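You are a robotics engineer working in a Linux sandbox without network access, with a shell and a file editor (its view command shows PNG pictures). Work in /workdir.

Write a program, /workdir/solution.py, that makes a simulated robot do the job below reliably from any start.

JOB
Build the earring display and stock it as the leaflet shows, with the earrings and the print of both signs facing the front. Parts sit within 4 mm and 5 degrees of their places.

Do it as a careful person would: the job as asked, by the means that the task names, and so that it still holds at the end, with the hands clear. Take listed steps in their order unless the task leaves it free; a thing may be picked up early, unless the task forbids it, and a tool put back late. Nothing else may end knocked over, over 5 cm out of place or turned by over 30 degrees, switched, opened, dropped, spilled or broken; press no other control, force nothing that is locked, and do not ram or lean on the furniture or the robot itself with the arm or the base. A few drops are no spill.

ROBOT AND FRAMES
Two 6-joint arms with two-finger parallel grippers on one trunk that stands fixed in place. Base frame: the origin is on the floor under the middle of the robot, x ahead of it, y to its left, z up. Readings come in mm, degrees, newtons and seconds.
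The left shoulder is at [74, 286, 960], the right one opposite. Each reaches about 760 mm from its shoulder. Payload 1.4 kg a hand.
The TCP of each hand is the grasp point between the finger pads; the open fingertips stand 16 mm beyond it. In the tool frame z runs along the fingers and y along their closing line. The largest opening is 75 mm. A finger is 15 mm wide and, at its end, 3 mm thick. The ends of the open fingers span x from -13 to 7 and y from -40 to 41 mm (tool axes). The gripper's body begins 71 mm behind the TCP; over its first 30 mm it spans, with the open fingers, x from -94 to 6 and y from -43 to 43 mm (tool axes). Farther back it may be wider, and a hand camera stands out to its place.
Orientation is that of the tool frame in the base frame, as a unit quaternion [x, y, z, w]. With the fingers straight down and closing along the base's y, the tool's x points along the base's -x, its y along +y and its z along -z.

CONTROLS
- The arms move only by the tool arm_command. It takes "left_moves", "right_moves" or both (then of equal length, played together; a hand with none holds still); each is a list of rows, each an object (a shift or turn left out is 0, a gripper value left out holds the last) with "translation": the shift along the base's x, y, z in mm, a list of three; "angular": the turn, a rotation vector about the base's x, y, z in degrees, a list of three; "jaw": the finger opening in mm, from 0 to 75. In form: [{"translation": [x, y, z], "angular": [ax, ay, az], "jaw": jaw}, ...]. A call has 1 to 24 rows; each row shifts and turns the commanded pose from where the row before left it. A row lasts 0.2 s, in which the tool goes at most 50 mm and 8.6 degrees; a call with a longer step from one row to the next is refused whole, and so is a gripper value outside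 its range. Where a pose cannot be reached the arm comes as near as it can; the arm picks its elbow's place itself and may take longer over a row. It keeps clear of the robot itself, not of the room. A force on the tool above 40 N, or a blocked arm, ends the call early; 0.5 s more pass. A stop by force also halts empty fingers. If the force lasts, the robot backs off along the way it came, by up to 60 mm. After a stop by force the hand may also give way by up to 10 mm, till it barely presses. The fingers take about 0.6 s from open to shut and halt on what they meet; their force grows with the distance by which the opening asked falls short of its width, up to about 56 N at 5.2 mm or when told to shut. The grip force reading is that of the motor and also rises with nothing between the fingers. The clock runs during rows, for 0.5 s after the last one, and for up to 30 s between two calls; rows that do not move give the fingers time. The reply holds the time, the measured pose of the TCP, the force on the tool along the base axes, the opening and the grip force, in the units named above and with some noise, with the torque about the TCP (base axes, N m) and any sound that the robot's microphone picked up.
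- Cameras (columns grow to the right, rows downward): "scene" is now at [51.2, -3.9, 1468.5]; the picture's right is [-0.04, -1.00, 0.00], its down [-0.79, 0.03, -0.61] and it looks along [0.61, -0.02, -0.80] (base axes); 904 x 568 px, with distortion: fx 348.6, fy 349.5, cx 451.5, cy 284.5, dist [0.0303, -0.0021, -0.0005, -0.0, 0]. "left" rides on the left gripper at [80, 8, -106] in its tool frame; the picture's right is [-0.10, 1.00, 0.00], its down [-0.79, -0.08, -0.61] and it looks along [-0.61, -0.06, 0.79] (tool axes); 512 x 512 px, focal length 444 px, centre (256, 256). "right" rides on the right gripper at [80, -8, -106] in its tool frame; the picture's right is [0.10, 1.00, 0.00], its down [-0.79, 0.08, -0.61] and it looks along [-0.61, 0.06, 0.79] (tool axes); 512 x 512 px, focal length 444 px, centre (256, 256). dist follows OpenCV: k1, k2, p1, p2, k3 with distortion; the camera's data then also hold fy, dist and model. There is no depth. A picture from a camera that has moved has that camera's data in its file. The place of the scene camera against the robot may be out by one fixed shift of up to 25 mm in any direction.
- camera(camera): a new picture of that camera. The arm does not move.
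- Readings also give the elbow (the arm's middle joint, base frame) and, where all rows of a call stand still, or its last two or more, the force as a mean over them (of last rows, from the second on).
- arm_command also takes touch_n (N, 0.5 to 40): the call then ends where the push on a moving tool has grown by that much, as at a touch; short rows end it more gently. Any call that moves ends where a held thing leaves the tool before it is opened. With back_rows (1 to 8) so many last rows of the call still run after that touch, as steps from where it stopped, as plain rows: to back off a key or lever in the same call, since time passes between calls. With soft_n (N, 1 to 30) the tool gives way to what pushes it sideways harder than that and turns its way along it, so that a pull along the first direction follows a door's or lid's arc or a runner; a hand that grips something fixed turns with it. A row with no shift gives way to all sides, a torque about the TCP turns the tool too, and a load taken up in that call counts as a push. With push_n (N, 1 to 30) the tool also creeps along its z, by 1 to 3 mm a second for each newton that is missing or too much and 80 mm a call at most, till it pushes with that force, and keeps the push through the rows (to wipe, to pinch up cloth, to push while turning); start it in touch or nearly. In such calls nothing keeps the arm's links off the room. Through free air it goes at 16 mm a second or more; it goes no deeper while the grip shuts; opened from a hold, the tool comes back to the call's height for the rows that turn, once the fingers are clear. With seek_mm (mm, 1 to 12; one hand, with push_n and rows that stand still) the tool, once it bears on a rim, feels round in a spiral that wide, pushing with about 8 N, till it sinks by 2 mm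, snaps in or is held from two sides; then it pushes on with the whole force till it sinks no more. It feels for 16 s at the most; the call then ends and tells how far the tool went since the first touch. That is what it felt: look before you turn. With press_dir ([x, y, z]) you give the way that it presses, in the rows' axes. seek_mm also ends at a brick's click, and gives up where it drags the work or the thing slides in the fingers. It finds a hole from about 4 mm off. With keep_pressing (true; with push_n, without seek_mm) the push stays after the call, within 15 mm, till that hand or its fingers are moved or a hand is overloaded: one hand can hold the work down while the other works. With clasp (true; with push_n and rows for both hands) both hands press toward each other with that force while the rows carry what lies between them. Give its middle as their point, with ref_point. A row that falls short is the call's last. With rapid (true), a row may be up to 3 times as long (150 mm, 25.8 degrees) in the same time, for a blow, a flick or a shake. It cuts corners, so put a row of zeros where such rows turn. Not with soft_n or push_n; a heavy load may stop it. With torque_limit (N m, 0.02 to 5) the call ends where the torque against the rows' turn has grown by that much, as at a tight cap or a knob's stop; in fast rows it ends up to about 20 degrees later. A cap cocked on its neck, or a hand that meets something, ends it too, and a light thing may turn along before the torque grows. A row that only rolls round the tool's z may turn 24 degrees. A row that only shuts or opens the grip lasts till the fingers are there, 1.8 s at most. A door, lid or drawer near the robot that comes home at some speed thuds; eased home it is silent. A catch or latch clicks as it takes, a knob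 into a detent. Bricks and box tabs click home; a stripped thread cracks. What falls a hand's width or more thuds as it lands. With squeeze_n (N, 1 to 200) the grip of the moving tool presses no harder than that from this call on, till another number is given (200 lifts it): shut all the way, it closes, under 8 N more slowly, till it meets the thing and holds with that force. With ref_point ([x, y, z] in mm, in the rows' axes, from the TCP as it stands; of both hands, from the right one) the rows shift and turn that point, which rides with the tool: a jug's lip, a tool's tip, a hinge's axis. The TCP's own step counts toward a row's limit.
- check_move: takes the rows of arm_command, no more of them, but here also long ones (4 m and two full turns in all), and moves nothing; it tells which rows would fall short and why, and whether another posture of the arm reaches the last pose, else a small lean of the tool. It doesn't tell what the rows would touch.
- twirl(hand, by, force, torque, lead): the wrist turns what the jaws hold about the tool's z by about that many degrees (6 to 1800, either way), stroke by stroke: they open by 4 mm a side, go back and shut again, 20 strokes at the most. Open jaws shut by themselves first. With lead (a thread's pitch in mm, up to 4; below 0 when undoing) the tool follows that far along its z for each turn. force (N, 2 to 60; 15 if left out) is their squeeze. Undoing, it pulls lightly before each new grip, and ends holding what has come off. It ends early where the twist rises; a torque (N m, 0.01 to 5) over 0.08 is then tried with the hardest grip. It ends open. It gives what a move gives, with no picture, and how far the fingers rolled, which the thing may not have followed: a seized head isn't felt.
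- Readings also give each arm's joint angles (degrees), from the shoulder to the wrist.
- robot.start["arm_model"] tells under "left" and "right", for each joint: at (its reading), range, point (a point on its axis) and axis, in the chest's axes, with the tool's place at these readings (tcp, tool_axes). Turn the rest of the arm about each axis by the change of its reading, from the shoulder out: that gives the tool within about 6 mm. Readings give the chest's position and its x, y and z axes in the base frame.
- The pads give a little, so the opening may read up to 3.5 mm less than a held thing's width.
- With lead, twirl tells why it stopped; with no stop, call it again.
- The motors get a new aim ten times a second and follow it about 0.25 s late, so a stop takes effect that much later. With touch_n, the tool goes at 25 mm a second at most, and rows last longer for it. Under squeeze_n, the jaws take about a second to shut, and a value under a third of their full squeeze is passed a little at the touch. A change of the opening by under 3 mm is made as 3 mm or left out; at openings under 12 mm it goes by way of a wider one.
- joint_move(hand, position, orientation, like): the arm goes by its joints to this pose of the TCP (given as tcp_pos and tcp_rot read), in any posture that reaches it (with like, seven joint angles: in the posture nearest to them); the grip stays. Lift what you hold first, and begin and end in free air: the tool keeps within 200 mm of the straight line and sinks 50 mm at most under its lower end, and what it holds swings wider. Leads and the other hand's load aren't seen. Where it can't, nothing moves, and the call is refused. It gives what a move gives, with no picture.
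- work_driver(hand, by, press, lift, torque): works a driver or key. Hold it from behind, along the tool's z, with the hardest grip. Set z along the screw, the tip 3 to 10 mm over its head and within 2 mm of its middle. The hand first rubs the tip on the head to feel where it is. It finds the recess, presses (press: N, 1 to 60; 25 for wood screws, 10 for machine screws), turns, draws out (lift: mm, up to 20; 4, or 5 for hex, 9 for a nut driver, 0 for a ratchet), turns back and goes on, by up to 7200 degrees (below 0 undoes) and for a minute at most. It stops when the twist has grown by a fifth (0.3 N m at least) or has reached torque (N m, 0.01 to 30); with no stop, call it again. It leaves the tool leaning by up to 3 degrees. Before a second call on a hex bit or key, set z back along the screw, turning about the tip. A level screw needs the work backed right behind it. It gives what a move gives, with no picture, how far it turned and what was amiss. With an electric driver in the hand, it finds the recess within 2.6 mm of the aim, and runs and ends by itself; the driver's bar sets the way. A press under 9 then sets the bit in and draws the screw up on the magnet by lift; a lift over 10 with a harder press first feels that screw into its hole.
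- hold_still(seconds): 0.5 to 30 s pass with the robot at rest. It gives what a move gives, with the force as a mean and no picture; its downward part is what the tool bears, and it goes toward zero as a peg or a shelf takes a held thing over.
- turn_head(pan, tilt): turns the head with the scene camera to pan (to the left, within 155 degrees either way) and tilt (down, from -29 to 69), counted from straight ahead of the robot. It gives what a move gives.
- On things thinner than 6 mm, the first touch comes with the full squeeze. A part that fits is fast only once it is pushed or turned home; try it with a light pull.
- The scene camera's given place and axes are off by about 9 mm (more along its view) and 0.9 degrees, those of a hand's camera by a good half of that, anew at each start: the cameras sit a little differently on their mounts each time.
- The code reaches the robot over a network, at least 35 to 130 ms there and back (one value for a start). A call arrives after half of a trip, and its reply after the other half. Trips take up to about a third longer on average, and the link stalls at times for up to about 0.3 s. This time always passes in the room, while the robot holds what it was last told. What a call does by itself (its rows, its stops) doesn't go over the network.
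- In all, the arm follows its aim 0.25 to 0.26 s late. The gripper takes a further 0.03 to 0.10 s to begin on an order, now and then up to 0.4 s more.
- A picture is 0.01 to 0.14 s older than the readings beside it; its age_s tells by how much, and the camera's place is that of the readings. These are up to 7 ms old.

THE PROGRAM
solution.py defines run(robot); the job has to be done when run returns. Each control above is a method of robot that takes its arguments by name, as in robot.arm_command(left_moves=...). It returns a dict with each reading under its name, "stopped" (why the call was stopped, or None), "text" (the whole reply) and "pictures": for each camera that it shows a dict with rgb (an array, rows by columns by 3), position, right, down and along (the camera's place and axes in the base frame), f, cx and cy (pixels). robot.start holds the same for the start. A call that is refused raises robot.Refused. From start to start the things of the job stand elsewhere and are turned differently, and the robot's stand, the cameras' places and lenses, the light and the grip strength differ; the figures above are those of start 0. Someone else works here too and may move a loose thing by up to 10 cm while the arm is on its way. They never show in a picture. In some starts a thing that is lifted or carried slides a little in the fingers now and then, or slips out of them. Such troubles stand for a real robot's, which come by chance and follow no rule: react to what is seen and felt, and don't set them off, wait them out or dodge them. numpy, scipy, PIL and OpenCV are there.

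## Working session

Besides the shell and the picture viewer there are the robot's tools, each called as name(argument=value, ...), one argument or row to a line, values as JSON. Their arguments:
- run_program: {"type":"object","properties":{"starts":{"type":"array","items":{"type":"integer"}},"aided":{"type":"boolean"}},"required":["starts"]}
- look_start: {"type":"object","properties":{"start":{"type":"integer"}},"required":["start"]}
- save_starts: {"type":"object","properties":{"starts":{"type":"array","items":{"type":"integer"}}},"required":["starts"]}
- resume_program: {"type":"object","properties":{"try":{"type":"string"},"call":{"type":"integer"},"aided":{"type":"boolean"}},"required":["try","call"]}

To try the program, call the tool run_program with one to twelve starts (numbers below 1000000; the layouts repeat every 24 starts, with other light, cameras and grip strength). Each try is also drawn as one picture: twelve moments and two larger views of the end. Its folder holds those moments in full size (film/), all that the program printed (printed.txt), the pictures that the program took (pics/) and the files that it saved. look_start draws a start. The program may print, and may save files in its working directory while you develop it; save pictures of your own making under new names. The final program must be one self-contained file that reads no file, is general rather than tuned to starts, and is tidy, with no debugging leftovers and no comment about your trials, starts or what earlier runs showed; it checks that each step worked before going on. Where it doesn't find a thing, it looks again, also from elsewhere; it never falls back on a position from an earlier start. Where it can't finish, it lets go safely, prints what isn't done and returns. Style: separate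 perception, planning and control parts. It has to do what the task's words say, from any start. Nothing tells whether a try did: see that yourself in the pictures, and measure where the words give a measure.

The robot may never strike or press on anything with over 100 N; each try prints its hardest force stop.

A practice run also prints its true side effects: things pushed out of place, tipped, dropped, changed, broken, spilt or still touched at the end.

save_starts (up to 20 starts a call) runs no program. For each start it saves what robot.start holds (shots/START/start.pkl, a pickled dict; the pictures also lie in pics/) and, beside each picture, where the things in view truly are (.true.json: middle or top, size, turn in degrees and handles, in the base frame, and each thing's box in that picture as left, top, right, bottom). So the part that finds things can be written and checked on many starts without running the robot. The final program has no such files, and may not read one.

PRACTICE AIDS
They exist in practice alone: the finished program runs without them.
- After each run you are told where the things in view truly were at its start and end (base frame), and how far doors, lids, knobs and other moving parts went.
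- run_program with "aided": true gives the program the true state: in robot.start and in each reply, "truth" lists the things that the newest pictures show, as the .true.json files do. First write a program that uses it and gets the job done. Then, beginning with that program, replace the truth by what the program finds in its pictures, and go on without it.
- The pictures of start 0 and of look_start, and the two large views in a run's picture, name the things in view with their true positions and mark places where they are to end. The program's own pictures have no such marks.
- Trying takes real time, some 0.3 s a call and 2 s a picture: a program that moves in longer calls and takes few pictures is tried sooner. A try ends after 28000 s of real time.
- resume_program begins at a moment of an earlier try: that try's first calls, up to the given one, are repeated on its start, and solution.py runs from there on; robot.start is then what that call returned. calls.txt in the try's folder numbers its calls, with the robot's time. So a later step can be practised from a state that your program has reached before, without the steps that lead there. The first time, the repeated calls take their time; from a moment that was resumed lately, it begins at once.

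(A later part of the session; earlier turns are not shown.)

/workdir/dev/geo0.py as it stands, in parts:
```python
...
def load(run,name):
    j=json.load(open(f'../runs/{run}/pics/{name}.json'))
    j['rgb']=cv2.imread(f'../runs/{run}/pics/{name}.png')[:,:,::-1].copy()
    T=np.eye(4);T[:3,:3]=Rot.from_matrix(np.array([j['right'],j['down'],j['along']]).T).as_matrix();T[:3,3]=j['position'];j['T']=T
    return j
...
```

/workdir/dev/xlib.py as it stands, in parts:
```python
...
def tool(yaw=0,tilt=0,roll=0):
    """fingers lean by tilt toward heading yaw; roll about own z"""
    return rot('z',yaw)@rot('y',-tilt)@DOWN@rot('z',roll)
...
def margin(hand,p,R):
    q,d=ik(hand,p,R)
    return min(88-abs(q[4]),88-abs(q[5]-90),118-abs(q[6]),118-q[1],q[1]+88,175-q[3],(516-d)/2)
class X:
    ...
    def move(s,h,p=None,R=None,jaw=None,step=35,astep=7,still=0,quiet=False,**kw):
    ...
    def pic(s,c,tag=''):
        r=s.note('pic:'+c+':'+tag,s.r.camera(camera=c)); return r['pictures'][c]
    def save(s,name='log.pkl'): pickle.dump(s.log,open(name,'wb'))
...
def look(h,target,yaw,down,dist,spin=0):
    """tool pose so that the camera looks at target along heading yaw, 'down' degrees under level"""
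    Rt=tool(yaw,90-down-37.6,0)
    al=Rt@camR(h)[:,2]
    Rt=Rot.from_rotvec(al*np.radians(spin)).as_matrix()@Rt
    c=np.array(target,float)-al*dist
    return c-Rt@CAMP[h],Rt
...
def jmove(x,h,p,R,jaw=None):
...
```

```bash
cd /workdir; cat dev/v0.py; cat dev/m1.py; cat dev/f2.py
```

```text
import numpy as np, cv2, json, pickle
from scipy.spatial.transform import Rotation as Rot
np.set_printoptions(precision=2,suppress=True,linewidth=200)
def pose(p=(0,0,0),R=None):
    T=np.eye(4); T[:3,3]=p
    if R is not None: T[:3,:3]=R
    return T
def turn(ax,deg): return Rot.from_euler(ax,deg,degrees=True).as_matrix()
def inv(T): return pose(-T[:3,:3].T@T[:3,3],T[:3,:3].T)
def step(d): return pose(d[:3],Rot.from_rotvec(d[3:],degrees=True).as_matrix())
def gap(A,B):
    D=inv(A)@B; return np.r_[D[:3,3],Rot.from_matrix(D[:3,:3]).as_rotvec(degrees=True)]
def carry(T,P): return P@T[:3,:3].T+T[:3,3]
EX,EY,EZ=np.eye(3)
class Shape:
    def __init__(s): s.boxes=[]; s.edges=[]
    def box(s,lo,hi,edges=True,foot=False):
        lo,hi=np.array(lo,float),np.array(hi,float); s.boxes.append((lo,hi))
        if not edges: return s
        for k in range(3):
            i,j=(k+1)%3,(k+2)%3
            for a in (0,1):
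                for b in (0,1):
                    p=lo.copy(); p[i]=(lo,hi)[a][i]; p[j]=(lo,hi)[b][j]; q=p.copy(); q[k]=hi[k]
                    na,nb=np.eye(3)[i]*(2*a-1),np.eye(3)[j]*(2*b-1)
                    if not foot and min(na[2],nb[2])<0: continue
                    s.edges.append((p,q,na,nb,0))
        return s
    def hole(s,cx,cy,w,d,z):
        for n,t,a,b in ((EX,EY,w,d),(EY,EX,d,w)):
            for sg in (-1,1):
                c=np.array([cx,cy,z])+sg*n*a/2; s.edges.append((c-t*b/2,c+t*b/2,EZ,-sg*n,1))
        return s
    def plate(s,outline,half):
        for (y0,z0),(y1,z1) in zip(outline,outline[1:]+outline[:1]):
            n=np.array([0,z0-z1,y1-y0],float); n/=np.linalg.norm(n)
            for sg in (-1,1): s.edges.append((np.array([sg*half,y0,z0]),np.array([sg*half,y1,z1]),n,sg*EX,0))
        k=len(outline)
        for i in range(k):
            a,b,c=[np.array([0,*outline[(i+j)%k]],float) for j in (-1,0,1)]
            u,v=(b-a)/np.linalg.norm(b-a),(c-b)/np.linalg.norm(c-b)
            if np.cross(u,v)[0]<0: s.edges.append((b-half*EX,b+half*EX,np.cross(EX,u),np.cross(EX,v),0))
        return s
    def done(s,counts=None,pitch=3.):
        rows=[];cs=[]
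        for k,(p,q,na,nb,kind) in enumerate(s.edges):
            L=np.linalg.norm(q-p); n=max(1,int(round(L/pitch-.5))) if counts is None else counts[k]; cs.append(n)
            if nb[2]>na[2]: na,nb=nb,na
            for t in (np.arange(n)+1)/(n+1): rows.append(np.r_[p+(q-p)*t,(q-p)/L,na,nb,kind,k,L])
        r=np.array(rows); s.counts=cs
        s.pts,s.tan,s.na,s.nb,s.rim,s.edge,s.len=r[:,:3],r[:,3:6],r[:,6:9],r[:,9:12],r[:,12]>0,r[:,13].astype(int),r[:,14]
        s.lo,s.hi=np.array([b[0] for b in s.boxes]),np.array([b[1] for b in s.boxes])
        return s
    def hides(s,eye,P):
        d=P-eye; d=np.where(np.abs(d)<1e-9,1e-9,d)[:,None]
        a,b=(s.lo-eye)/d,(s.hi-eye)/d
        t0,t1=np.minimum(a,b).max(2),np.maximum(a,b).min(2)
        return ((t0<t1)&(t0<1)&(t1>0)).any(1)
G=dict(bx=85,bw=7,by=16,bl=146,py=-82,pw=3,pl=52, mx=85,mw=7,ml=17,cx=37.5,cw=2.8,cl=57,
       h1=31,h2=73,h3=115,y2=-30,y3=12,y4=54,t1=-52,t2=-10,t3=32,tw=15,th=12,ny=63,nw=6,nz=200,rw=128,rd=164,kt=2,ht=5,pt=2)
def shapes(g,old=None):
    S={}
    S['base']=Shape().box((-115,-100,0),(115,100,20)).hole(-g['bx'],g['by'],g['bw'],g['bl'],20).hole(g['bx'],g['by'],g['bw'],g['bl'],20).hole(0,g['py'],g['pl'],g['pw'],20)
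    s=Shape().box((-100,-18,0),(100,18,12))
    for k in (-1,1): s.hole(k*g['mx'],0,g['mw'],g['ml'],12).hole(k*g['cx'],0,g['cl'],g['cw'],12)
    S['shelf']=s
    s=Shape(); ys=[-72,g['y2'],g['y3'],g['y4']]; o=[(-72,0)]
    for i in range(3):
        h=g['h%d'%(i+1)]; a,b=g['t%d'%(i+1)]-g['tw']/2,g['t%d'%(i+1)]+g['tw']/2
        o+=[(ys[i],h),(a,h),(a,h+g['th']),(b,h+g['th']),(b,h),(ys[i+1],h)]
        s.box((-3,ys[i],0),(3,72,h),False).box((-3,a,h),(3,b,h+g['th']),False)
    a,b=g['ny']-g['nw']/2,g['ny']+g['nw']/2
    o+=[(ys[3],215),(a,215),(a,g['nz']),(b,g['nz']),(b,215),(72,215),(72,0)]
    s.box((-3,ys[3],0),(3,72,g['nz']),False).box((-3,ys[3],0),(3,a,215),False).box((-3,b,0),(3,72,215),False)
    S['side']=s.plate(o,3)
    S['srest']=Shape().box((-g['rw']/2,-g['rd']/2,0),(g['rw']/2,g['rd']/2,14))
    S['crest']=Shape().box((-130,-125,0),(130,125,18))
    S['card']=Shape().box((-27.5,-g['kt']/2,0),(27.5,g['kt']/2,60),foot=True)
    S['header']=Shape().box((-110,-g['ht']/2,0),(110,g['ht']/2,44),foot=True)
    S['price']=Shape().box((-25,-g['pt']/2,0),(25,g['pt']/2,42),foot=True)
    return {k:v.done(None if old is None else old[k].counts) for k,v in S.items()}
class Pic:
    def __init__(s,p):
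        s.rgb=p['rgb']; s.img=cv2.GaussianBlur(p['rgb'].astype(np.float32),(0,0),.6); s.f=p['f']; s.c=np.array([p['cx'],p['cy']])-.5
        s.T=pose(p['position'],Rot.from_matrix(np.array([p['right'],p['down'],p['along']]).T).as_matrix())
    def proj(s,P): return P[...,:2]/P[...,2:]*s.f+s.c
def samples(pic,C,bodies,mask):
    """visible samples: body index, sample index"""
    out=[]; eye=C[:3,3]
    for bi,(sh,T) in enumerate(bodies):
        e=carry(inv(T),eye); v=e-sh.pts; v/=np.linalg.norm(v,axis=1)[:,None]
        fa,fb=(v*sh.na).sum(1),(v*sh.nb).sum(1)
        Pc=carry(inv(C)@T,sh.pts); uv=pic.proj(Pc)
        ok=(np.maximum(fa,fb)>.03)&(Pc[:,2]>20)&(uv.min(1)>4)&(uv.max(1)<507)&~((fa>0)&(fb>0)&(sh.na[:,2]<.5))&(np.abs((v*sh.tan).sum(1))<.97)
        i=np.flatnonzero(ok); i=i[~mask[uv[i,1].astype(int),uv[i,0].astype(int)]]
        W=carry(T,sh.pts[i]+.2*(sh.na[i]+sh.nb[i]))
        for s2,T2 in bodies:
            k=~s2.hides(carry(inv(T2),eye),carry(inv(T2),W)); i=i[k]; W=W[k]
        out.append((i,(fa[i]>0)&((fb[i]>0)|sh.rim[i])))
    return out
def peaks(pic,uv,n,sign,reach,K=4):
    t=np.arange(-reach-1,reach+1.01,.5); tan=np.c_[-n[:,1],n[:,0]]
    prof=0
    for a in (-1.5,0,1.5):
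        m=(uv[:,None]+n[:,None]*t[None,:,None]+tan[:,None]*a).astype(np.float32)
        prof=prof+cv2.remap(pic.img,m,None,cv2.INTER_LINEAR,borderMode=cv2.BORDER_REPLICATE)/3
    d=prof[:,2:]-prof[:,:-2]; mid=prof[:,1:-1]; lum=mid.mean(2); dl=d.mean(2)
    dc=d-mid*(dl/(lum+1))[...,None]
    g=np.sqrt(dl**2+2*(dc**2).sum(2))
    top=(g[:,1:-1]>=g[:,2:])&(g[:,1:-1]>g[:,:-2])&(dl[:,1:-1]*sign[:,None]>=0)
    rel=(g/(lum+40))[:,1:-1]; w=np.where(top,rel**2/(rel**2+.05**2),0)
    pos=t[2:-2]+.25*(g[:,2:]-g[:,:-2])/np.maximum(2*g[:,1:-1]-g[:,2:]-g[:,:-2],1e-6)*top
    k=np.argsort(-w,1)[:,:K]
    con=(lum[:,4:]-lum[:,:-4])/(lum[:,4:]+lum[:,:-4]+20); con=np.pad(con,((0,0),(1,1)),'edge')
    return np.take_along_axis(pos,k,1),np.take_along_axis(w,k,1),np.take_along_axis(con,k,1)
def measure(pic,C,bodies,mask,reach):
    vis=samples(pic,C,bodies,mask); out=[]
    for (sh,T),(i,pol) in zip(bodies,vis):
        if not len(i): out.append(None); continue
        M=inv(C)@T; uv=pic.proj(carry(M,sh.pts[i])); t=pic.proj(carry(M,sh.pts[i]+sh.tan[i]))-uv
        n=np.c_[-t[:,1],t[:,0]]/np.linalg.norm(t,axis=1)[:,None]
        s=np.sign(((pic.proj(carry(M,sh.pts[i]-sh.nb[i]))-uv)*n).sum(1))*pol*(sh.na[i,2]>.5)
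        pos,w,con=peaks(pic,uv,n,s,reach)
        out.append(dict(i=i,uv=uv,n=n,pos=pos,w=w,con=con,Pc=carry(M,sh.pts[i])))
    return out
def camjac(pic,Pc,n):
    a=np.c_[n/Pc[:,2:]*pic.f,-(n*Pc[:,:2]).sum(1)/Pc[:,2]**2*pic.f]
    return -np.c_[a,np.cross(Pc,a)*np.pi/180]
def draw(pic,C,bodies,mask,k=2,flip=True):
    im=cv2.resize(pic.rgb,None,fx=k,fy=k,interpolation=cv2.INTER_CUBIC)
    for m in measure(pic,C,bodies,mask,3):
        if m is None: continue
        good=((np.abs(m['pos'])<1)*m['w']).max(1)>.3
        for u,g in zip(m['uv'],good): cv2.circle(im,tuple(((u+.5)*k-.5).round().astype(int)),1,(0,255,0) if g else (255,0,0),-1)
    return im[::-1,::-1].copy() if flip else im
from v0 import *
import time,sys
NAME={'display base':'base','stepped side':'side','display shelf':'shelf','header sign':'header','price sign':'price','card rest':'crest','slotted rest':'srest'}
def things(L):
    out=[]
    for n,r,c in L:
        T=r.get('truth',[]); T=T['things'] if isinstance(T,dict) else T
        for t in T:
            k='card' if 'earring' in t['name'] else NAME.get(t['name'])
            if k and not any(k==a and np.hypot(*(b[:2]-t['centre'][:2]))<10 for a,b in out): out.append((k,np.array([*t['centre'][:2],t['foot_top_z'][0],t['yaw']])))
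    return out
def P4(b): return pose(b[:3],turn('z',b[3]))
rng=np.random.default_rng(0)
def cat(ms,k): return np.concatenate([m[k] for m in ms if m is not None])
def score(D,pos,w,s): return (w*np.exp(-.5*((D[...,None]-pos)/s)**2)).max(-1).sum(-1)
def fitcam(pic,C,bodies,mask,sig,reach):
    C0=C
    for it,(r,sc) in enumerate(((reach,1),(8,.25),(4,.06))):
        ms=measure(pic,C,bodies,mask,r)
        J=camjac(pic,cat(ms,'Pc'),cat(ms,'n')); pos,w=cat(ms,'pos'),cat(ms,'w')
        k=rng.permutation(len(J))[:350]; Jk=J[k]
        cov=np.linalg.inv(np.diag(1/(sig*sc)**2)); mu=np.zeros(6)
        for e in range(12):
            X=rng.multivariate_normal(mu,cov,600 if e==0 else 250); X[0]=mu
            s=max(.7,.3*np.sqrt(np.mean((Jk@cov*Jk).sum(1))))
            b=X[np.argsort(-score((X@Jk.T).astype(np.float32),pos[k].astype(np.float32),w[k],np.float32(s)))[:25]]
            mu=b.mean(0); cov=.8*np.cov(b.T)+.2*cov
        for s in (1.5,1,.7,.7):
            d=pos-(J@mu)[:,None]; ww=w*np.exp(-.5*(d/s)**2); j=ww.argmax(1); ww=ww.max(1); d=d[np.arange(len(d)),j]
            H=J.T*ww@J; mu=mu+np.linalg.solve(H+np.diag(1/sig**2),J.T@(ww*d)-(mu+gap(C0,C))/sig**2)
        C=C@step(mu)
    return C,ww.mean(),len(ww)
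if __name__=='__main__':
    S=shapes(G); out={}
    for st in (19,4,15,10,21,43):
        L=pickle.load(open(f'../runs/006_start{st}/log.pkl','rb')); th=things(L); bodies=[(S[k],P4(b)) for k,b in th]; recs=[]; ims=[]
        for h in ('right','left'):
            A=np.array([r['pictures'][h]['rgb'] for n,r,c in L if n=='pic:%s:'%h]).astype(np.float32).mean(3)
            a=np.percentile(A,60,axis=0); mask=cv2.dilate((a<.5*np.percentile(a,70)).astype(np.uint8),np.ones((9,9)))>0; mask[450:]=True
            last=None; guess=np.zeros(6)
            for n,r,c in L:
                if h+'_tcp_pos' in r: last=r
                if n!='pic:%s:'%h: continue
                pic=Pic(r['pictures'][h]); best=None
                for tr in range(4):
                    c0=pic.T@step(rng.normal(0,1,6)*[3,3,3,1.5,1.5,1.5]*(tr>0)+guess*(tr%2==0))
                    f=fitcam(pic,c0,bodies,mask,np.array([5,5,5,1.5,1.5,1.5]),24)
                    if best is None or f[1]>best[1]: best=f
                    if best[1]>.55: break
                C,q,N=best; guess=gap(pic.T,C) if q>.45 else guess
                print(st,h,gap(pic.T,C),'%.2f'%q,N)
                recs.append(dict(h=h,C=C,q=q,p=r['pictures'][h],mask=mask,read={k:v for k,v in last.items() if k.startswith(h)},cmd=c[h]))
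                ims.append(draw(pic,C,bodies,mask,1))
        out[st]=(th,recs)
        ims+=[ims[0]*0]*(-len(ims)%6)
        cv2.imwrite(f'/tmp/fit{st}.png',np.vstack([np.hstack(ims[i:i+6]) for i in range(0,len(ims),6)])[:,:,::-1])
    pickle.dump(out,open('cal1.pkl','wb'))
from v0 import *
from f1 import MOUNT,pr
V=np.array([[6,31,-53],[6,7.2,-14],[5.5,2.8,15],[4,0,15.5],[-4,0,12],[-28,1,-20.]])
seg=[(0,1,14),(1,2,10),(2,3,2),(3,4,3),(4,5,14)]
Wt=np.array([np.eye(6)[a]*(1-t)+np.eye(6)[b]*t for a,b,n in seg for t in (np.arange(n)+1)/(n+1)]); Tn=np.array([np.eye(6)[b]-np.eye(6)[a] for a,b,n in seg for t in range(n)])
cams=[]
for st in (19,4,15,10,21,43):
  L=pickle.load(open(f'../runs/006_start{st}/log.pkl','rb'))
  for h in ('right','left'):
    last={}; ps=[]
    for n,r,c in L:
        last.update(r)
        if n.startswith('pic:'+h) and last[h+'_opening']>20: ps.append((Pic(r['pictures'][h]),last[h+'_opening']))
    cams.append(dict(st=st,h=h,ps=ps[:5]+[p for p in ps if p[1]<70]*2,C=MOUNT[h].copy()))
def meas(pic,C,o,reach):
    out=[]
    for s in (-1,1):
        P=(Wt@V+[0,o/2,0])*[1,s,1]; t=(Tn@V)*[1,s,1]; uv=pr(C,P); t=pr(C,P+t*.01)-uv; n=s*np.c_[-t[:,1],t[:,0]]/np.linalg.norm(t,axis=1)[:,None]
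        pos,w,con=peaks(pic,uv,n,np.ones(len(n))*SG,reach); w=w*(np.abs(con)>.15)*((uv.min(1)>3)&(uv.max(1)<508))[:,None]; pos=pos+.31*con+.12*np.tanh(10*con)
        J=camjac(pic,carry(inv(C),P),n); a=(-J[:,:3]@C[:3,:3].T)*[1,s,1]
        out.append((pos,w,J,(Wt[:,:,None]*a[:,None]).reshape(len(a),-1),uv))
    return [np.concatenate(x) for x in zip(*out)]
SG=1
rng=np.random.default_rng(0)
for c in cams:
    best=(-1,)
    for sg in (1,-1):
        SG=sg; ms=[meas(p,c['C'],o,40) for p,o in c['ps'][:3]]; pos,w,J=[np.concatenate([m[k] for m in ms]) for k in range(3)]
        X=rng.normal(0,4,(3000,3)); sc=(w*np.exp(-.5*(((X@J[:,:3].T)[...,None]-pos)/3)**2)).max(-1).sum(-1)
        if sc.max()>best[0]: best=(sc.max(),X[sc.argmax()],sg)
    c['C']=c['C']@step(np.r_[best[1],0,0,0]); SG=best[2]
V0=V.copy()
for it,sg in enumerate((4,3,3,2,2,1.5,1,1,.8,.8,.7,.7)):
    n=18+6*len(cams); H=np.zeros((n,n)); g=np.zeros(n); Q=[]
    H[:18,:18]+=np.eye(18)/9; g[:18]+=(V0-V).ravel()/9
    for k,c in enumerate(cams):
        ii=np.r_[np.arange(18),18+6*k+np.arange(6)]; w=1/np.array([3,3,3,.3,.3,.3])**2*3; H[ii[18:],ii[18:]]+=w; g[ii[18:]]-=w*gap(MOUNT[c['h']],c['C'])
        for p,o in c['ps']:
            pos,w,J,Jv,uv=meas(p,c['C'],o,8); ww=w*np.exp(-.5*(pos/sg)**2); d=pos[np.arange(len(pos)),ww.argmax(1)]; ww=ww.max(1); Q.append(ww); J=np.c_[Jv,J]
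            H[np.ix_(ii,ii)]+=J.T*ww@J*.3; g[ii]+=J.T@(ww*d)*.3
    x=np.linalg.solve(H,g); V=V+x[:18].reshape(6,3)
    for k,c in enumerate(cams): c['C']=c['C']@step(x[18+6*k:][:6])
print(SG,np.mean(Q),np.mean(Q,0).round(1)); print(V)
for c in cams: print(c['st'],c['h'],gap(MOUNT[c['h']],c['C']))
pickle.dump({(c['st'],c['h']):c['C'] for c in cams},open('mounts.pkl','wb'))
```

```bash
cd /workdir; cat dev/f1.py dev/m4.py dev/m5.py dev/e3.py dev/sheet.py; python3 -c "
import pickle;d=pickle.load(open('dev/cal3.pkl','rb'));print(type(d),len(d));print(d[-1] if isinstance(d,tuple) and isinstance(d[-1],dict) and 'bx' in d[-1] else [type(x) for x in d])" | cut -c1-1500; ls shots/0 shots/0/pics; ls pics start0 start0/pics
```

```text
from v0 import *
from scipy.optimize import least_squares
MOUNT={'right':pose([79.6,-7.7,-106.2],Rot.from_rotvec([-30.57,-27.72,81.08],degrees=True).as_matrix()),'left':pose([79.6,7.7,-106.2],Rot.from_rotvec([-28.43,-31.34,91.76],degrees=True).as_matrix())}
def pr(C,P):
    P=carry(inv(C),P); return P[...,:2]/P[...,2:]*444.4+255.5
if __name__=='__main__':
  C=MOUNT['left']@step(np.array([-2.62,1.54,0.22,-0.46,-0.16,-0.11]))
  f=lambda p,o:511-((np.array(p,float)+.5)/2.5-.5+o)
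  for nm,a,b,s in [('tip outer',(783,750),(1592,767),-1),('kink outer',(862,620),(1643,636),-1),('tip inner',(762,752),(1575,768),-1),('back kink',(748,690),(1562,705),-1),('pad top',(923,285),(1632,300),-1),('shoulder',(963,182),(1650,200),-1),
                 ('tip outer',(340,790),(1483,774),1),('kink outer',(255,668),(1432,655),1),('tip inner',(361,788),(1504,772),1),('pad top',(168,326),(1422,310),1)]:
    r=least_squares(lambda x:np.r_[pr(C,x+[0,s*25.1,0])-f(a,(20,0)),pr(C,x+[0,s*4,0])-f(b,(90-460,0))],np.zeros(3)); print(nm,r.x,r.fun)
  def onplane(p,o,ax,v):
    d=C[:3,:3]@np.r_[(f(p,o)-255.5)/444.4,1]; return C[:3,3]+d*(v-C[ax,3])/d[ax]
  print(onplane((742,140),(20,0),1,-25.1),onplane((742,400),(20,0),1,-25.1),onplane((748,690),(20,0),1,-25.1),onplane((297,200),(20,0),1,25.1))
  print(onplane((1902,280),(90-460,0),0,1),onplane((1918,185),(90-460,0),0,1),onplane((650,180),(20,0),0,3),onplane((690,130),(20,0),0,3))
from v0 import *
from xlib import jik,jfk,camR,CAMP
D,G=pickle.load(open('cal3.pkl','rb'))
from scipy.optimize import least_squares
def frames(h,q):
    p,R=jfk(h,q); return pose(p,R)
def jac(h,q):
    T=frames(h,q); return np.array([gap(T,frames(h,q+d*1e-3))*1e3 for d in np.eye(6)]).T
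for st,(th,recs) in D.items():
  for h in ('right','left'):
    rs=[r for r in recs if r['h']==h]
    Ts=[pose(r['read'][h+'_tcp_pos'],Rot.from_quat(r['read'][h+'_tcp_rot']).as_matrix()) for r in rs]
    qs=[jik(h,T[:3,3],T[:3,:3]) for T in Ts]
    M=inv(Ts[0])@Pic(rs[0]['p']).T
    if st==19: print(M[:3,3],Rot.from_matrix(M[:3,:3]).as_rotvec(degrees=True))
    def res(x):
        E=np.array([gap(frames(h,q+x[:6])@M@step(x[6:12]),r['C']) for q,r in zip(qs,rs)])
        return np.r_[(E/[1,1,1,.2,.2,.2]).ravel(),x[:6]/2,x[6:9]/4,x[9:]/.4]
    s=least_squares(res,np.zeros(12),loss='soft_l1'); E=s.fun[:-12].reshape(-1,6)*[1,1,1,.2,.2,.2]
    print(st,h,'dq',s.x[:6],'mount',s.x[6:],'rms',np.sqrt((E**2).mean(0)))
from v0 import *
from f1 import MOUNT
from xlib import jik,jfk
D,G=pickle.load(open('cal3.pkl','rb')); MT=pickle.load(open('mounts.pkl','rb'))
fk=lambda h,q:pose(*jfk(h,q))
def jac(h,q):
    T=fk(h,q); return np.array([gap(T,fk(h,q+d*1e-3))*1e3 for d in np.eye(6)]).T
def grav(h,q):
    # potential-energy gradient with rough masses
    def U(q):
        T=fk(h,q); q2,q4=np.radians(q[1:3]); ze=264*np.cos(q2); zw=ze+252*np.cos(q2+q4-.24)
        return 1.2*ze+.9*zw+.9*carry(T,np.array([-40,0,-120.]))[2]+.1*carry(T,np.array([80,0,-106.]))[2]
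    return np.array([(U(q+d*1e-3)-U(q))*1e3*57.3*9.81e-3 for d in np.eye(6)])
rows=[];k=0
for st,(th,recs) in D.items():
  for h in ('right','left'):
    for r in recs:
        if r['h']!=h: continue
        T=Pic(r['p']).T@inv(MOUNT[h]); q=jik(h,T[:3,3],T[:3,:3]); qc=jik(h,*r['cmd'])
        Tt=r['C']@inv(MT[st,h]); e=gap(T,Tt); J=jac(h,q)
        rows.append((k,q,qc,e,J,grav(h,q),st,h))
    k+=1
Wt=np.diag(1/np.array([1,1,1,.2,.2,.2]))
def fit(feat,name,per=None,pp=1):
    A=[];b=[]
    for i,q,qc,e,J,g,st,h in rows:
        F=feat(q,qc,g); P=np.c_[J,np.eye(6)] if per is None else np.c_[J,np.eye(6),J@per(q,qc,g)]; m=P.shape[1]
        a=np.zeros((6,m*k)); a[:,m*i:m*i+m]=P; A.append(Wt@np.c_[J@F,a]); b.append(Wt@e)
    A=np.vstack(A);b=np.concatenate(b); nf=F.shape[1]
    pri=np.r_[np.ones(nf)*.1,np.tile(np.r_[np.ones(6)/2,np.ones(3)/.7,np.ones(3)/.2,np.ones(m-12)/pp],k)]
    w=np.ones(len(b))
    for it in range(5):
        x=np.linalg.solve(A.T*w@A+np.diag(pri**2),A.T@(w*b)); r=b-A@x; w=1/(1+(r/2)**2)
    r=r.reshape(-1,6)/np.diag(Wt); print(name,x[:nf],'rms',np.sqrt((r**2).mean(0)),'mad',1.48*np.median(np.abs(r),0)); return x[nf:].reshape(k,m)
x=fit(lambda q,qc,g:np.zeros((6,0)),'none')
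fit(lambda q,qc,g:np.diag(g)[:,1:],'grav')
fit(lambda q,qc,g:np.diag(np.tanh(g/.1))[:,1:],'sign grav')
fit(lambda q,qc,g:np.diag(np.tanh((qc-q)/.2)),'dir')
x=fit(lambda q,qc,g:np.c_[np.diag(g)[:,1:],np.diag(np.tanh(g/.1))[:,3:],np.diag(np.tanh((qc-q)/.2))],'all'); print(x)
F=lambda q,qc,g:np.c_[np.diag(g)[:,1:],np.diag(np.tanh(g/.1))[:,3:],np.diag(np.tanh((qc-q)/.2))]
x=fit(F,'per-start scale',lambda q,qc,g:np.diag(np.radians(q-[0,45,80,50,0,0])),.5); print(x[:,12:])
x=fit(F,'per-start grav',lambda q,qc,g:np.diag(g/[1,4,3,1,1,1])[:,1:],.5); print(x[:,12:])
def run(robot):
    x=X(robot); rng=np.random.default_rng(int(abs(robot.start['left_tcp_pos'][0])*10))
    jmove(x,'left',np.array([200,480,1000.]),tool(40,10))
    jmove(x,'right',np.array([260,-330,1000.]),tool(0,10))
    r=x.r.turn_head(pan=0,tilt=54); x.note('head',r); x.pic('scene')
    T=x.last['truth']; T=T['things'] if isinstance(T,dict) else T
    get=lambda n:[np.array(t['centre']) for t in T if n in t['name']]
    base=get('base')[0]; sides=get('stepped'); shelves=get('shelf'); cards=get('earring')
    def clear(p,R):
        for o in ([0,0,16],[80,0,-106],[-94,0,-71],[-44,0,-166],[-44,0,-240]):
            w=p+R@np.array(o,float)
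            if w[2]<850 or w[0]>base[0]+60: return False
            if any(np.hypot(*(w-s)[:2])<140 and w[2]<1020 for s in sides): return False
        return True
    for h in ('right','left'):
        first=True
        targets=[base]*8+([cards[0],cards[3]]+[min(shelves,key=lambda s:s[1])]*2 if h=='right' else shelves+[np.mean(sides,0)-[0,0,40]]*2)
        for t in targets:
            for k in range(3000):
                R=tool(rng.uniform(-90,90),rng.uniform(-10,45),rng.uniform(-90,90))
                al=R@camR(h)[:,2]; c=t+rng.normal(0,12,3)-al*rng.uniform(220,380)
                p=c-R@CAMP[h]
                if al[2]>-0.45 or margin(h,p,R)<6 or not clear(p,R): continue
                q0,q1=jik(h,*x.cmd[h]),jik(h,p,R)
                if np.abs(q1-q0).max()>110: continue
                if all(clear(*jfk(h,q0+(q1-q0)*s)) for s in np.linspace(0,1,15)): break
            else:
                print('none',t); continue
            jmove(x,h,p,R); x.pic(h)
            if first and t is not base:
                first=False
                for j in (50,25,8,0):
                    x.move(h,jaw=j,still=3,quiet=True); x.pic(h,'jaw')
                x.move(h,jaw=75,still=3,quiet=True)
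        if h=='right':
            x.move(h,x.cmd[h][0]+[-40,0,60],quiet=True); jmove(x,'right',np.array([230,-420,1000.]),tool(-30,10))
            jmove(x,'left',np.array([280,250,1000.]),tool(0,10))
    x.save()
import sys
from PIL import Image, ImageDraw
def sheet(files,out='/tmp/s.png',cols=3,scale=1.0,flip=False):
    ims=[]
    for f in files:
        im=Image.open(f).convert('RGB')
        if flip and 'scene' not in f: im=im.rotate(180)
        im=im.resize((int(im.width*scale),int(im.height*scale)),Image.LANCZOS)
        ImageDraw.Draw(im).text((4,4),f.split('/')[-1],fill=(255,255,0)); ims.append(im)
    w=max(i.width for i in ims);h=max(i.height for i in ims)
    W=Image.new('RGB',(w*min(cols,len(ims)),h*((len(ims)+cols-1)//cols)))
    for k,i in enumerate(ims): W.paste(i,((k%cols)*w,(k//cols)*h))
    W.save(out)
if __name__=='__main__':
    sheet(sys.argv[5:],sys.argv[1],int(sys.argv[2]),float(sys.argv[3]),sys.argv[4]=='1')
<class 'tuple'> 2
{'bx': np.float64(85.12377612632197), 'bw': np.float64(6.8246401549687095), 'by': np.float64(17.031311074844197), 'bl': np.float64(145.3403133058515), 'py': np.float64(-80.02741047100895), 'pw': np.float64(3.0351496036614583), 'pl': np.float64(52.19908180254186), 'mx': np.float64(85.18190123362191), 'mw': np.float64(7.215210484862646), 'ml': np.float64(17.11865280895143), 'cx': np.float64(37.08779620919983), 'cw': np.float64(2.851602032737319), 'cl': np.float64(57.17525670620857), 'h1': np.float64(31.67460599040289), 'h2': np.float64(73.71206785672807), 'h3': np.float64(115.66343136464069), 'y2': np.float64(-29.339158766663115), 'y3': np.float64(13.12408989086689), 'y4': np.float64(53.064580809165335), 't1': np.float64(-51.9155242758055), 't2': np.float64(-9.69563013596052), 't3': np.float64(32.740055653648575), 'tw': np.float64(14.253699094193623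), 'th': np.float64(12.16064653064027), 'ny': np.float64(63.73067208039861), 'nw': np.float64(8.0573704631972), 'nz': np.float64(199.300184873106), 'rw': np.float64(129.96074753758873), 'rd': np.float64(164.84486677151042), 'kt': np.float64(1.8869367617249695), 'ht': np.float64(5.038829465153637), 'pt': 2}
shots/0:
pics
start.pkl

shots/0/pics:
000_left.json
000_left.png
000_left.true.json
000_right.json
000_right.png
000_right.true.json
000_scene.json
000_scene.png
000_scene.true.json
pics:

start0:
pics

start0/pics:
000_left.json
000_left.png
000_right.json
000_right.png
000_scene.json
000_scene.png
```

View /workdir/start0/pics/000_scene.png

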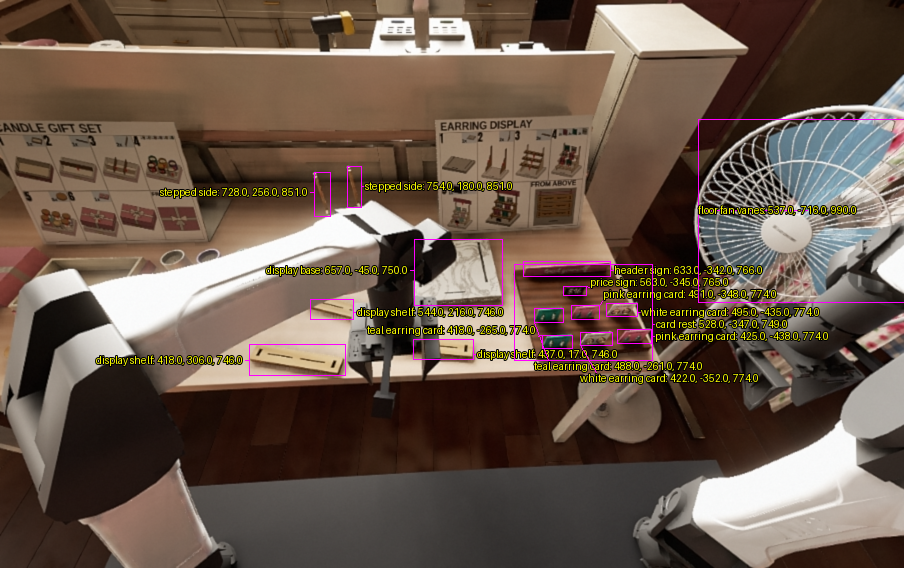

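```bash
cd /workdir; python3 - <<'E'
import json,glob,numpy as np
for s in range(24):
    T={}
    for f in glob.glob(f'shots/{s}/pics/*.true.json'):
        d=json.load(open(f)); d=d['things'] if isinstance(d,dict) else d
        for t in d: T[(t['name'],tuple(t['centre']))]=t
    if s==0: print(list(T.values())[0]); print(sorted(set(k[0] for k in T)))
    g=lambda n:[(int(t['centre'][0]),int(t['centre'][1]),int(t['yaw'])) for k,t in T.items() if n in k[0]]
    print(s,'B',g('display base'),'S',g('stepped'),'Sh',g('display shelf'),'R',g('card rest'),'fan',[x[:2] for x in g('fan van')])
E
ls runs/004_start19/pics | head -30
```

```text
{'name': 'display base', 'centre': [657.0, -45.0, 750.0], 'size': [230.0, 200.0, 20.0], 'yaw': -87.0, 'tilt': 0, 'foot_top_z': [740.0, 760.0], 'box': [158, 328, 277, 454]}
['card rest', 'display base', 'display shelf', 'floor fan vanes', 'header sign', 'pink earring card', 'price sign', 'stepped side', 'teal earring card', 'white earring card']
000_left.json
000_left.png
000_right.json
000_right.png
000_scene.json
000_scene.png
004_scene.json
004_scene.png
006_right.json
006_right.png
008_right.json
008_right.png
011_right.json
011_right.png
013_right.json
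013_right.png
015_right.json
015_right.png
018_right.json
018_right.png
021_right.json
021_right.png
024_right.json
024_right.png
028_right.json
028_right.png
031_left.json
031_left.png
034_left.json
034_left.pngTraceback (most recent call last):
  File "<stdin>", line 9, in <module>
  File "<stdin>", line 8, in <lambda>
KeyError: 'yaw'
```

```bash
cd /workdir; python3 - <<'E'
import json,glob,numpy as np,pickle
LAY={}
for s in range(24):
    T={}
    for f in glob.glob(f'shots/{s}/pics/*.true.json'):
        d=json.load(open(f)); d=d['things'] if isinstance(d,dict) else d
        for t in d: T[(t['name'],tuple(t['centre']))]=t
    g=lambda n:[(int(t['centre'][0]),int(t['centre'][1]),int(t.get('yaw',0))) for k,t in T.items() if n in k[0]]
    print(s,'B',*g('display base'),'S',*g('stepped'),'Sh',*g('display shelf'),'R',*g('card rest'),'fan',*[x[:2] for x in g('fan van')])
    LAY[s]=list(T.values())
pickle.dump(LAY,open('dev/layouts.pkl','wb'))
E
python3 - <<'E'
from PIL import Image
im=Image.open('/workdir/runs/004_start19/pics/004_scene.png'); print(im.size)
E
cd /workdir; python3 dev/sheet.py /tmp/s.png 4 0.75 1 runs/004_start19/pics/0{06,08,11,13,15,18,21,24,28}_right.png runs/004_start19/pics/0{31,34}_left.png
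```

```text
0 B (657, -45, -87) S (728, 256, -72) (754, 180, -72) Sh (418, 306, 78) (544, 216, -108) (437, 17, -98) R (528, -347, -87) fan (537, -716)
1 B (640, -35, -109) S (654, 285, -70) (681, 209, -70) Sh (441, 259, -92) (513, 332, 84) (423, -10, -82) R fan
2 B (637, 60, 107) S Sh (447, 363, -90) (648, 431, 160) (469, 74, -89) R (530, -246, -92) fan (537, -616)
3 B (666, -39, 88) S (650, 225, -89) (652, 145, -89) Sh (491, 283, -76) (506, -35, -92) (433, -50, -95) R fan
4 B (550, -24, -92) S (619, 245, -82) (630, 165, -82) Sh (376, 219, -101) (495, 230, -93) (385, -39, -91) R (562, -319, -78) fan (487, -716)
5 B (607, 66, 180) S (606, 314, -75) (626, 237, -75) Sh (372, 290, -91) (444, 155, -89) (359, 6, 78) R fan (487, -666)
6 B (577, -61, -94) S (661, 235, -108) (635, 159, -108) Sh (371, 299, 87) (475, 239, -74) (360, 9, -89) R (550, -339, -88) fan (487, -716)
7 B (574, -43, 19) S (612, 253, -79) (627, 175, -79) Sh (384, 216, -97) (474, 218, -88) (374, -56, -93) R (545, -331, -86) fan (487, -716)
8 B (619, 39, -86) S (755, 333, -109) (730, 257, -109) Sh (428, 265, -88) (567, 359, -84) (428, 23, 88) R (562, -232, -90) fan
9 B (611, 41, -94) S (631, 335, -82) (642, 256, -82) Sh (433, 280, -96) (503, 332, -88) (439, 12, -106) R fan (537, -616)
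10 B (549, 95, -82) S (666, 393, -104) (647, 315, -104) Sh (394, 329, -92) (455, 408, -93) (380, 85, -92) R (534, -189, -88) fan (487, -566)
11 B (609, -53, -82) S (699, 220, -89) (701, 140, -89) Sh (387, 233, -97) (544, 257, -81) (409, -29, -72) R fan (487, -716)
12 B (521, 106, 103) S (709, 374, -99) (696, 295, -99) Sh (365, 371, -91) (445, 395, -105) (357, 47, 90) R fan (487, -566)
13 B (489, -98, -89) S (671, 199, -116) (636, 127, -116) Sh (332, 155, -98) (480, 220, -78) (344, -65, -93) R (480, -362, -91) fan
14 B (604, -4, -95) S (676, 258, -102) (659, 180, -102) Sh (379, 299, 78) (518, 291, -95) (434, 71, -92) R fan (487, -666)
15 B (549, -42, -95) S (553, 238, -101) (537, 160, -101) Sh (326, 186, -93) (400, 227, -87) (378, -62, -84) R fan (437, -716)
16 B (556, 59, 85) S (621, 353, -91) (619, 273, -91) Sh (389, 303, -89) (469, 341, 102) (381, 45, -95) R fan (487, -616)
17 B (644, 19, -173) S (771, 293, -85) (779, 213, -85) Sh (429, 273, 82) (544, 294, -95) (439, -33, 111) R fan (537, -666)
18 B (546, 1, -77) S (605, 301, -94) (599, 222, -94) Sh (334, 307, -98) (444, 313, -106) (365, -31, -79) R (517, -297, -91) fan
19 B (534, -33, -86) S (546, 245, -74) (567, 168, -74) Sh (331, 226, 91) (418, 212, -87) (329, -65, 116) R fan (437, -716)
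20 B (523, -105, -87) S (566, 221, -59) (607, 152, -59) Sh (329, 204, 86) (438, 211, -87) (345, -127, -75) R fan (437, -766)
21 B (524, -46, -79) S (583, 223, -86) (589, 144, -86) Sh (372, 208, 75) (455, 210, -91) (359, -87, 97) R (569, -337, -84) fan
22 B (516, -110, -94) S (612, 192, -90) (612, 112, -90) Sh (369, 140, -103) (549, 50, 178) (322, -83, 94) R (469, -390, -86) fan (437, -766)
23 B (577, 64, 162) S (647, 375, -115) (614, 303, -115) Sh (392, 360, -87) (487, 348, -88) (376, 101, -97) R (543, -225, -88) fan (487, -616)
(904, 568)
```

View /tmp/s.png

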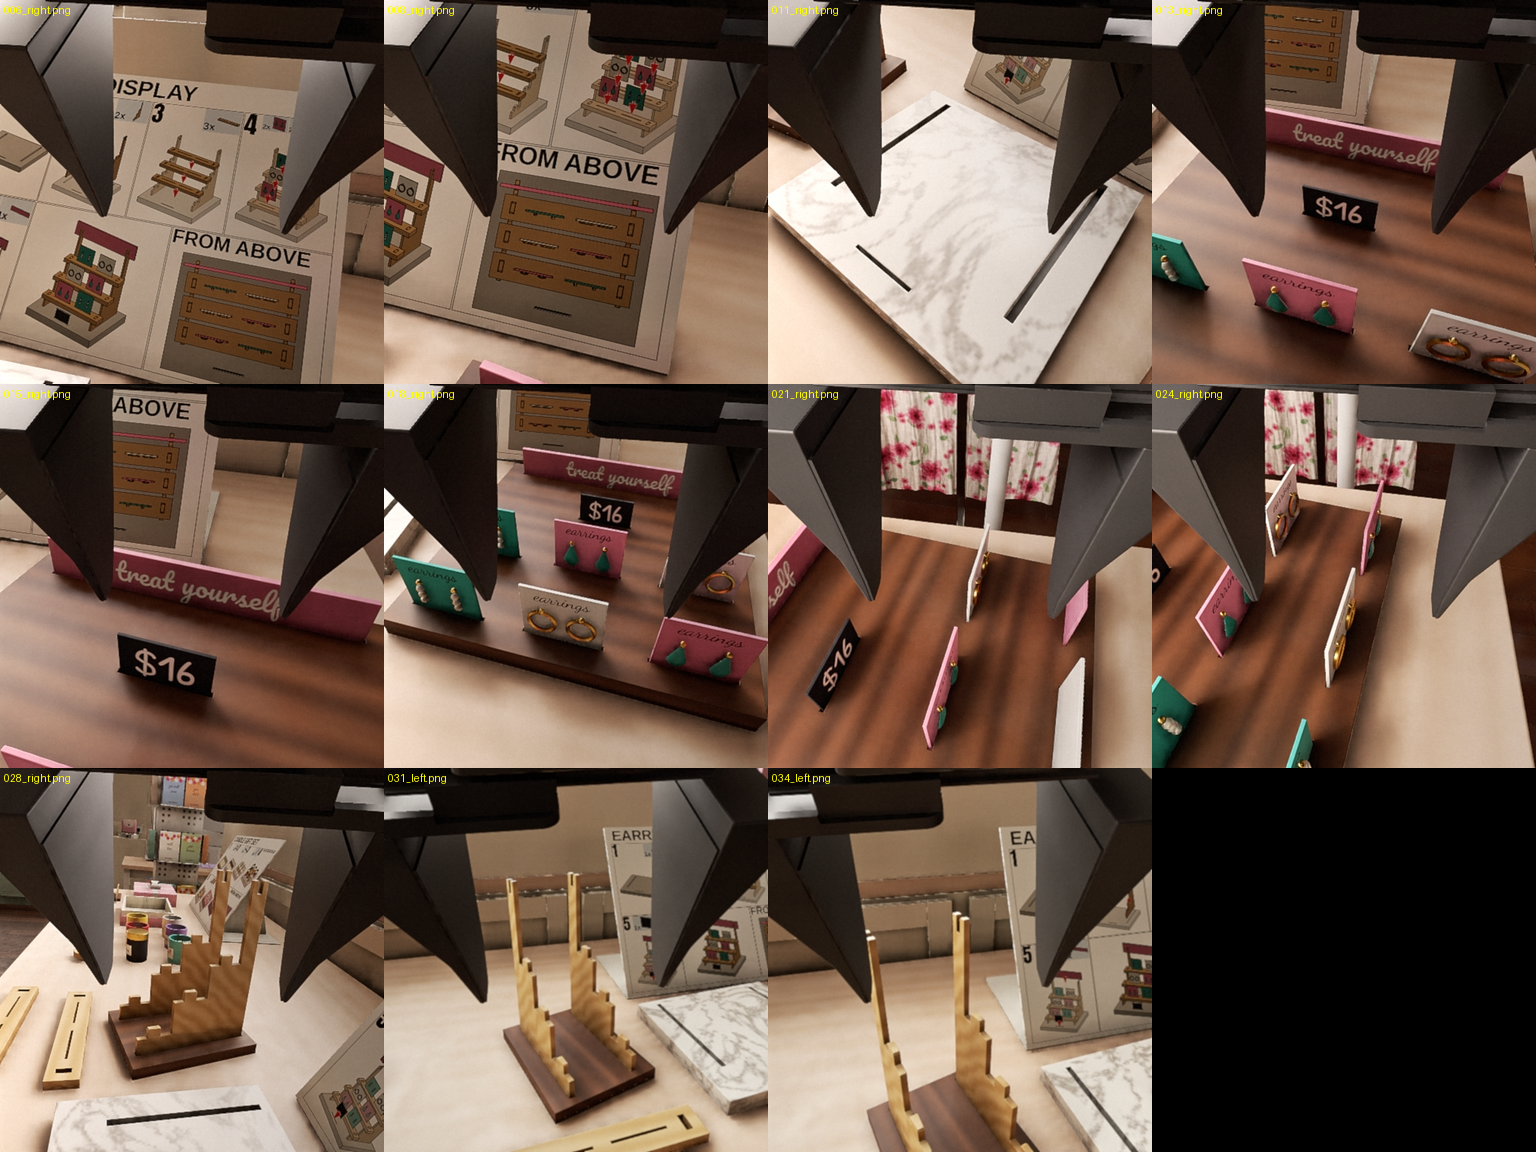

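```bash
cd /workdir/dev; cat > e4.py <<'E'
def run(robot):
    x=X(robot)
    jmove(x,'left',np.array([250,350,1000.]),tool(0,10))
    jmove(x,'right',np.array([330,-130,930.]),tool(0,0))
    tgt=np.array([350,-130,1040.])
    p,R=look('left',tgt,-75,5,400); print(p,margin('left',p,R)); jmove(x,'left',p,R)
    for ro in (0,45,90,-45,-90):
        jmove(x,'right',np.array([374,-130,930.])+44*tool(0,0,ro)[:,0],tool(0,0,ro))
        for j in (75,40,2):
            x.move('right',jaw=j,still=4,quiet=True); x.pic('left')
        x.pic('scene')
    x.save()
E
cat xlib.py e4.py > ../solution.py
```

```text
(no output)
```

run_program(
  starts=[17],
  aided=true,
)

```text
start 17: the program ran to its end; ended at 46 s after 43 calls; force stops 0; side effects: none; picture: runs/007_start17/film.png
truly, at the start (base frame, mm): display base middle [644.0, 19.0, 750.0], turned -173.0 degrees; stepped side middle [771.0, 293.0, 851.0], turned -85.0 degrees; stepped side middle [779.0, 213.0, 851.0], turned -85.0 degrees; display shelf middle [429.0, 273.0, 746.0], turned 82.0 degrees; display shelf middle [544.0, 294.0, 746.0], turned -95.0 degrees; display shelf middle [439.0, -33.0, 746.0], turned 111.0 degrees; pink earring card middle [499.0, -290.0, 774.0], turned -88.0 degrees; teal earring card middle [425.0, -206.0, 774.0], turned -88.0 degrees; white earring card middle [502.0, -377.0, 774.0], turned -88.0 degrees; pink earring card middle [432.0, -380.0, 774.0], turned -88.0 degrees; teal earring card middle [495.0, -203.0, 774.0], turned -88.0 degrees; white earring card middle [429.0, -293.0, 774.0], turned -88.0 degrees; header sign middle [640.0, -284.0, 766.0], turned -88.0 degrees; price sign middle [570.0, -287.0, 765.0], turned -88.0 degrees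; floor fan vanes middle [537.0, -666.0, 990.0], turned to 0.0 degrees (shut 0.0, open 180.0); candle lid middle [500.0, 535.0, 748.0], turned -90.0 degrees
truly, at the end (base frame, mm): display base middle [644.0, 19.0, 750.0], turned -173.0 degrees; stepped side middle [771.0, 293.0, 851.0], turned -85.0 degrees; stepped side middle [779.0, 213.0, 851.0], turned -85.0 degrees; display shelf middle [429.0, 273.0, 746.0], turned 82.0 degrees; display shelf middle [544.0, 294.0, 746.0], turned -95.0 degrees; display shelf middle [439.0, -33.0, 746.0], turned 111.0 degrees; pink earring card middle [499.0, -290.0, 774.0], turned -88.0 degrees; teal earring card middle [425.0, -206.0, 774.0], turned -88.0 degrees; white earring card middle [502.0, -377.0, 774.0], turned -88.0 degrees; pink earring card middle [432.0, -380.0, 774.0], turned -88.0 degrees; teal earring card middle [495.0, -203.0, 774.0], turned -88.0 degrees; white earring card middle [429.0, -293.0, 774.0], turned -88.0 degrees; header sign middle [640.0, -284.0, 766.0], turned -88.0 degrees; price sign middle [570.0, -287.0, 765.0], turned -88.0 degrees; card rest middle [535.0, -289.0, 749.0], turned -88.0 degrees
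truly, parts that move: floor fan vanes turns from 0 (shut) to 180 (open) degrees: 0 at the start, 0 to 0 on the way, 0 at the end
[ 296.85  130.66 1062.4 ] 30.872922709578127
```

```bash
cd /workdir; ls runs/007_start17/pics | grep png | tr '\n' ' '; python3 dev/sheet.py /tmp/s.png 4 0.9 1 $(ls runs/007_start17/pics/*_left.png | sed -n '2p;4p;5p;7p;8p;10p;11p;13p;14p;16p')
```

```text
000_left.png 000_right.png 000_scene.png 007_left.png 009_left.png 012_left.png 013_scene.png 016_left.png 019_left.png 021_left.png 022_scene.png 025_left.png 028_left.png 030_left.png 031_scene.png 035_left.png 037_left.png 039_left.png 040_scene.png 043_left.png 046_left.png 048_left.png 049_scene.png 
```

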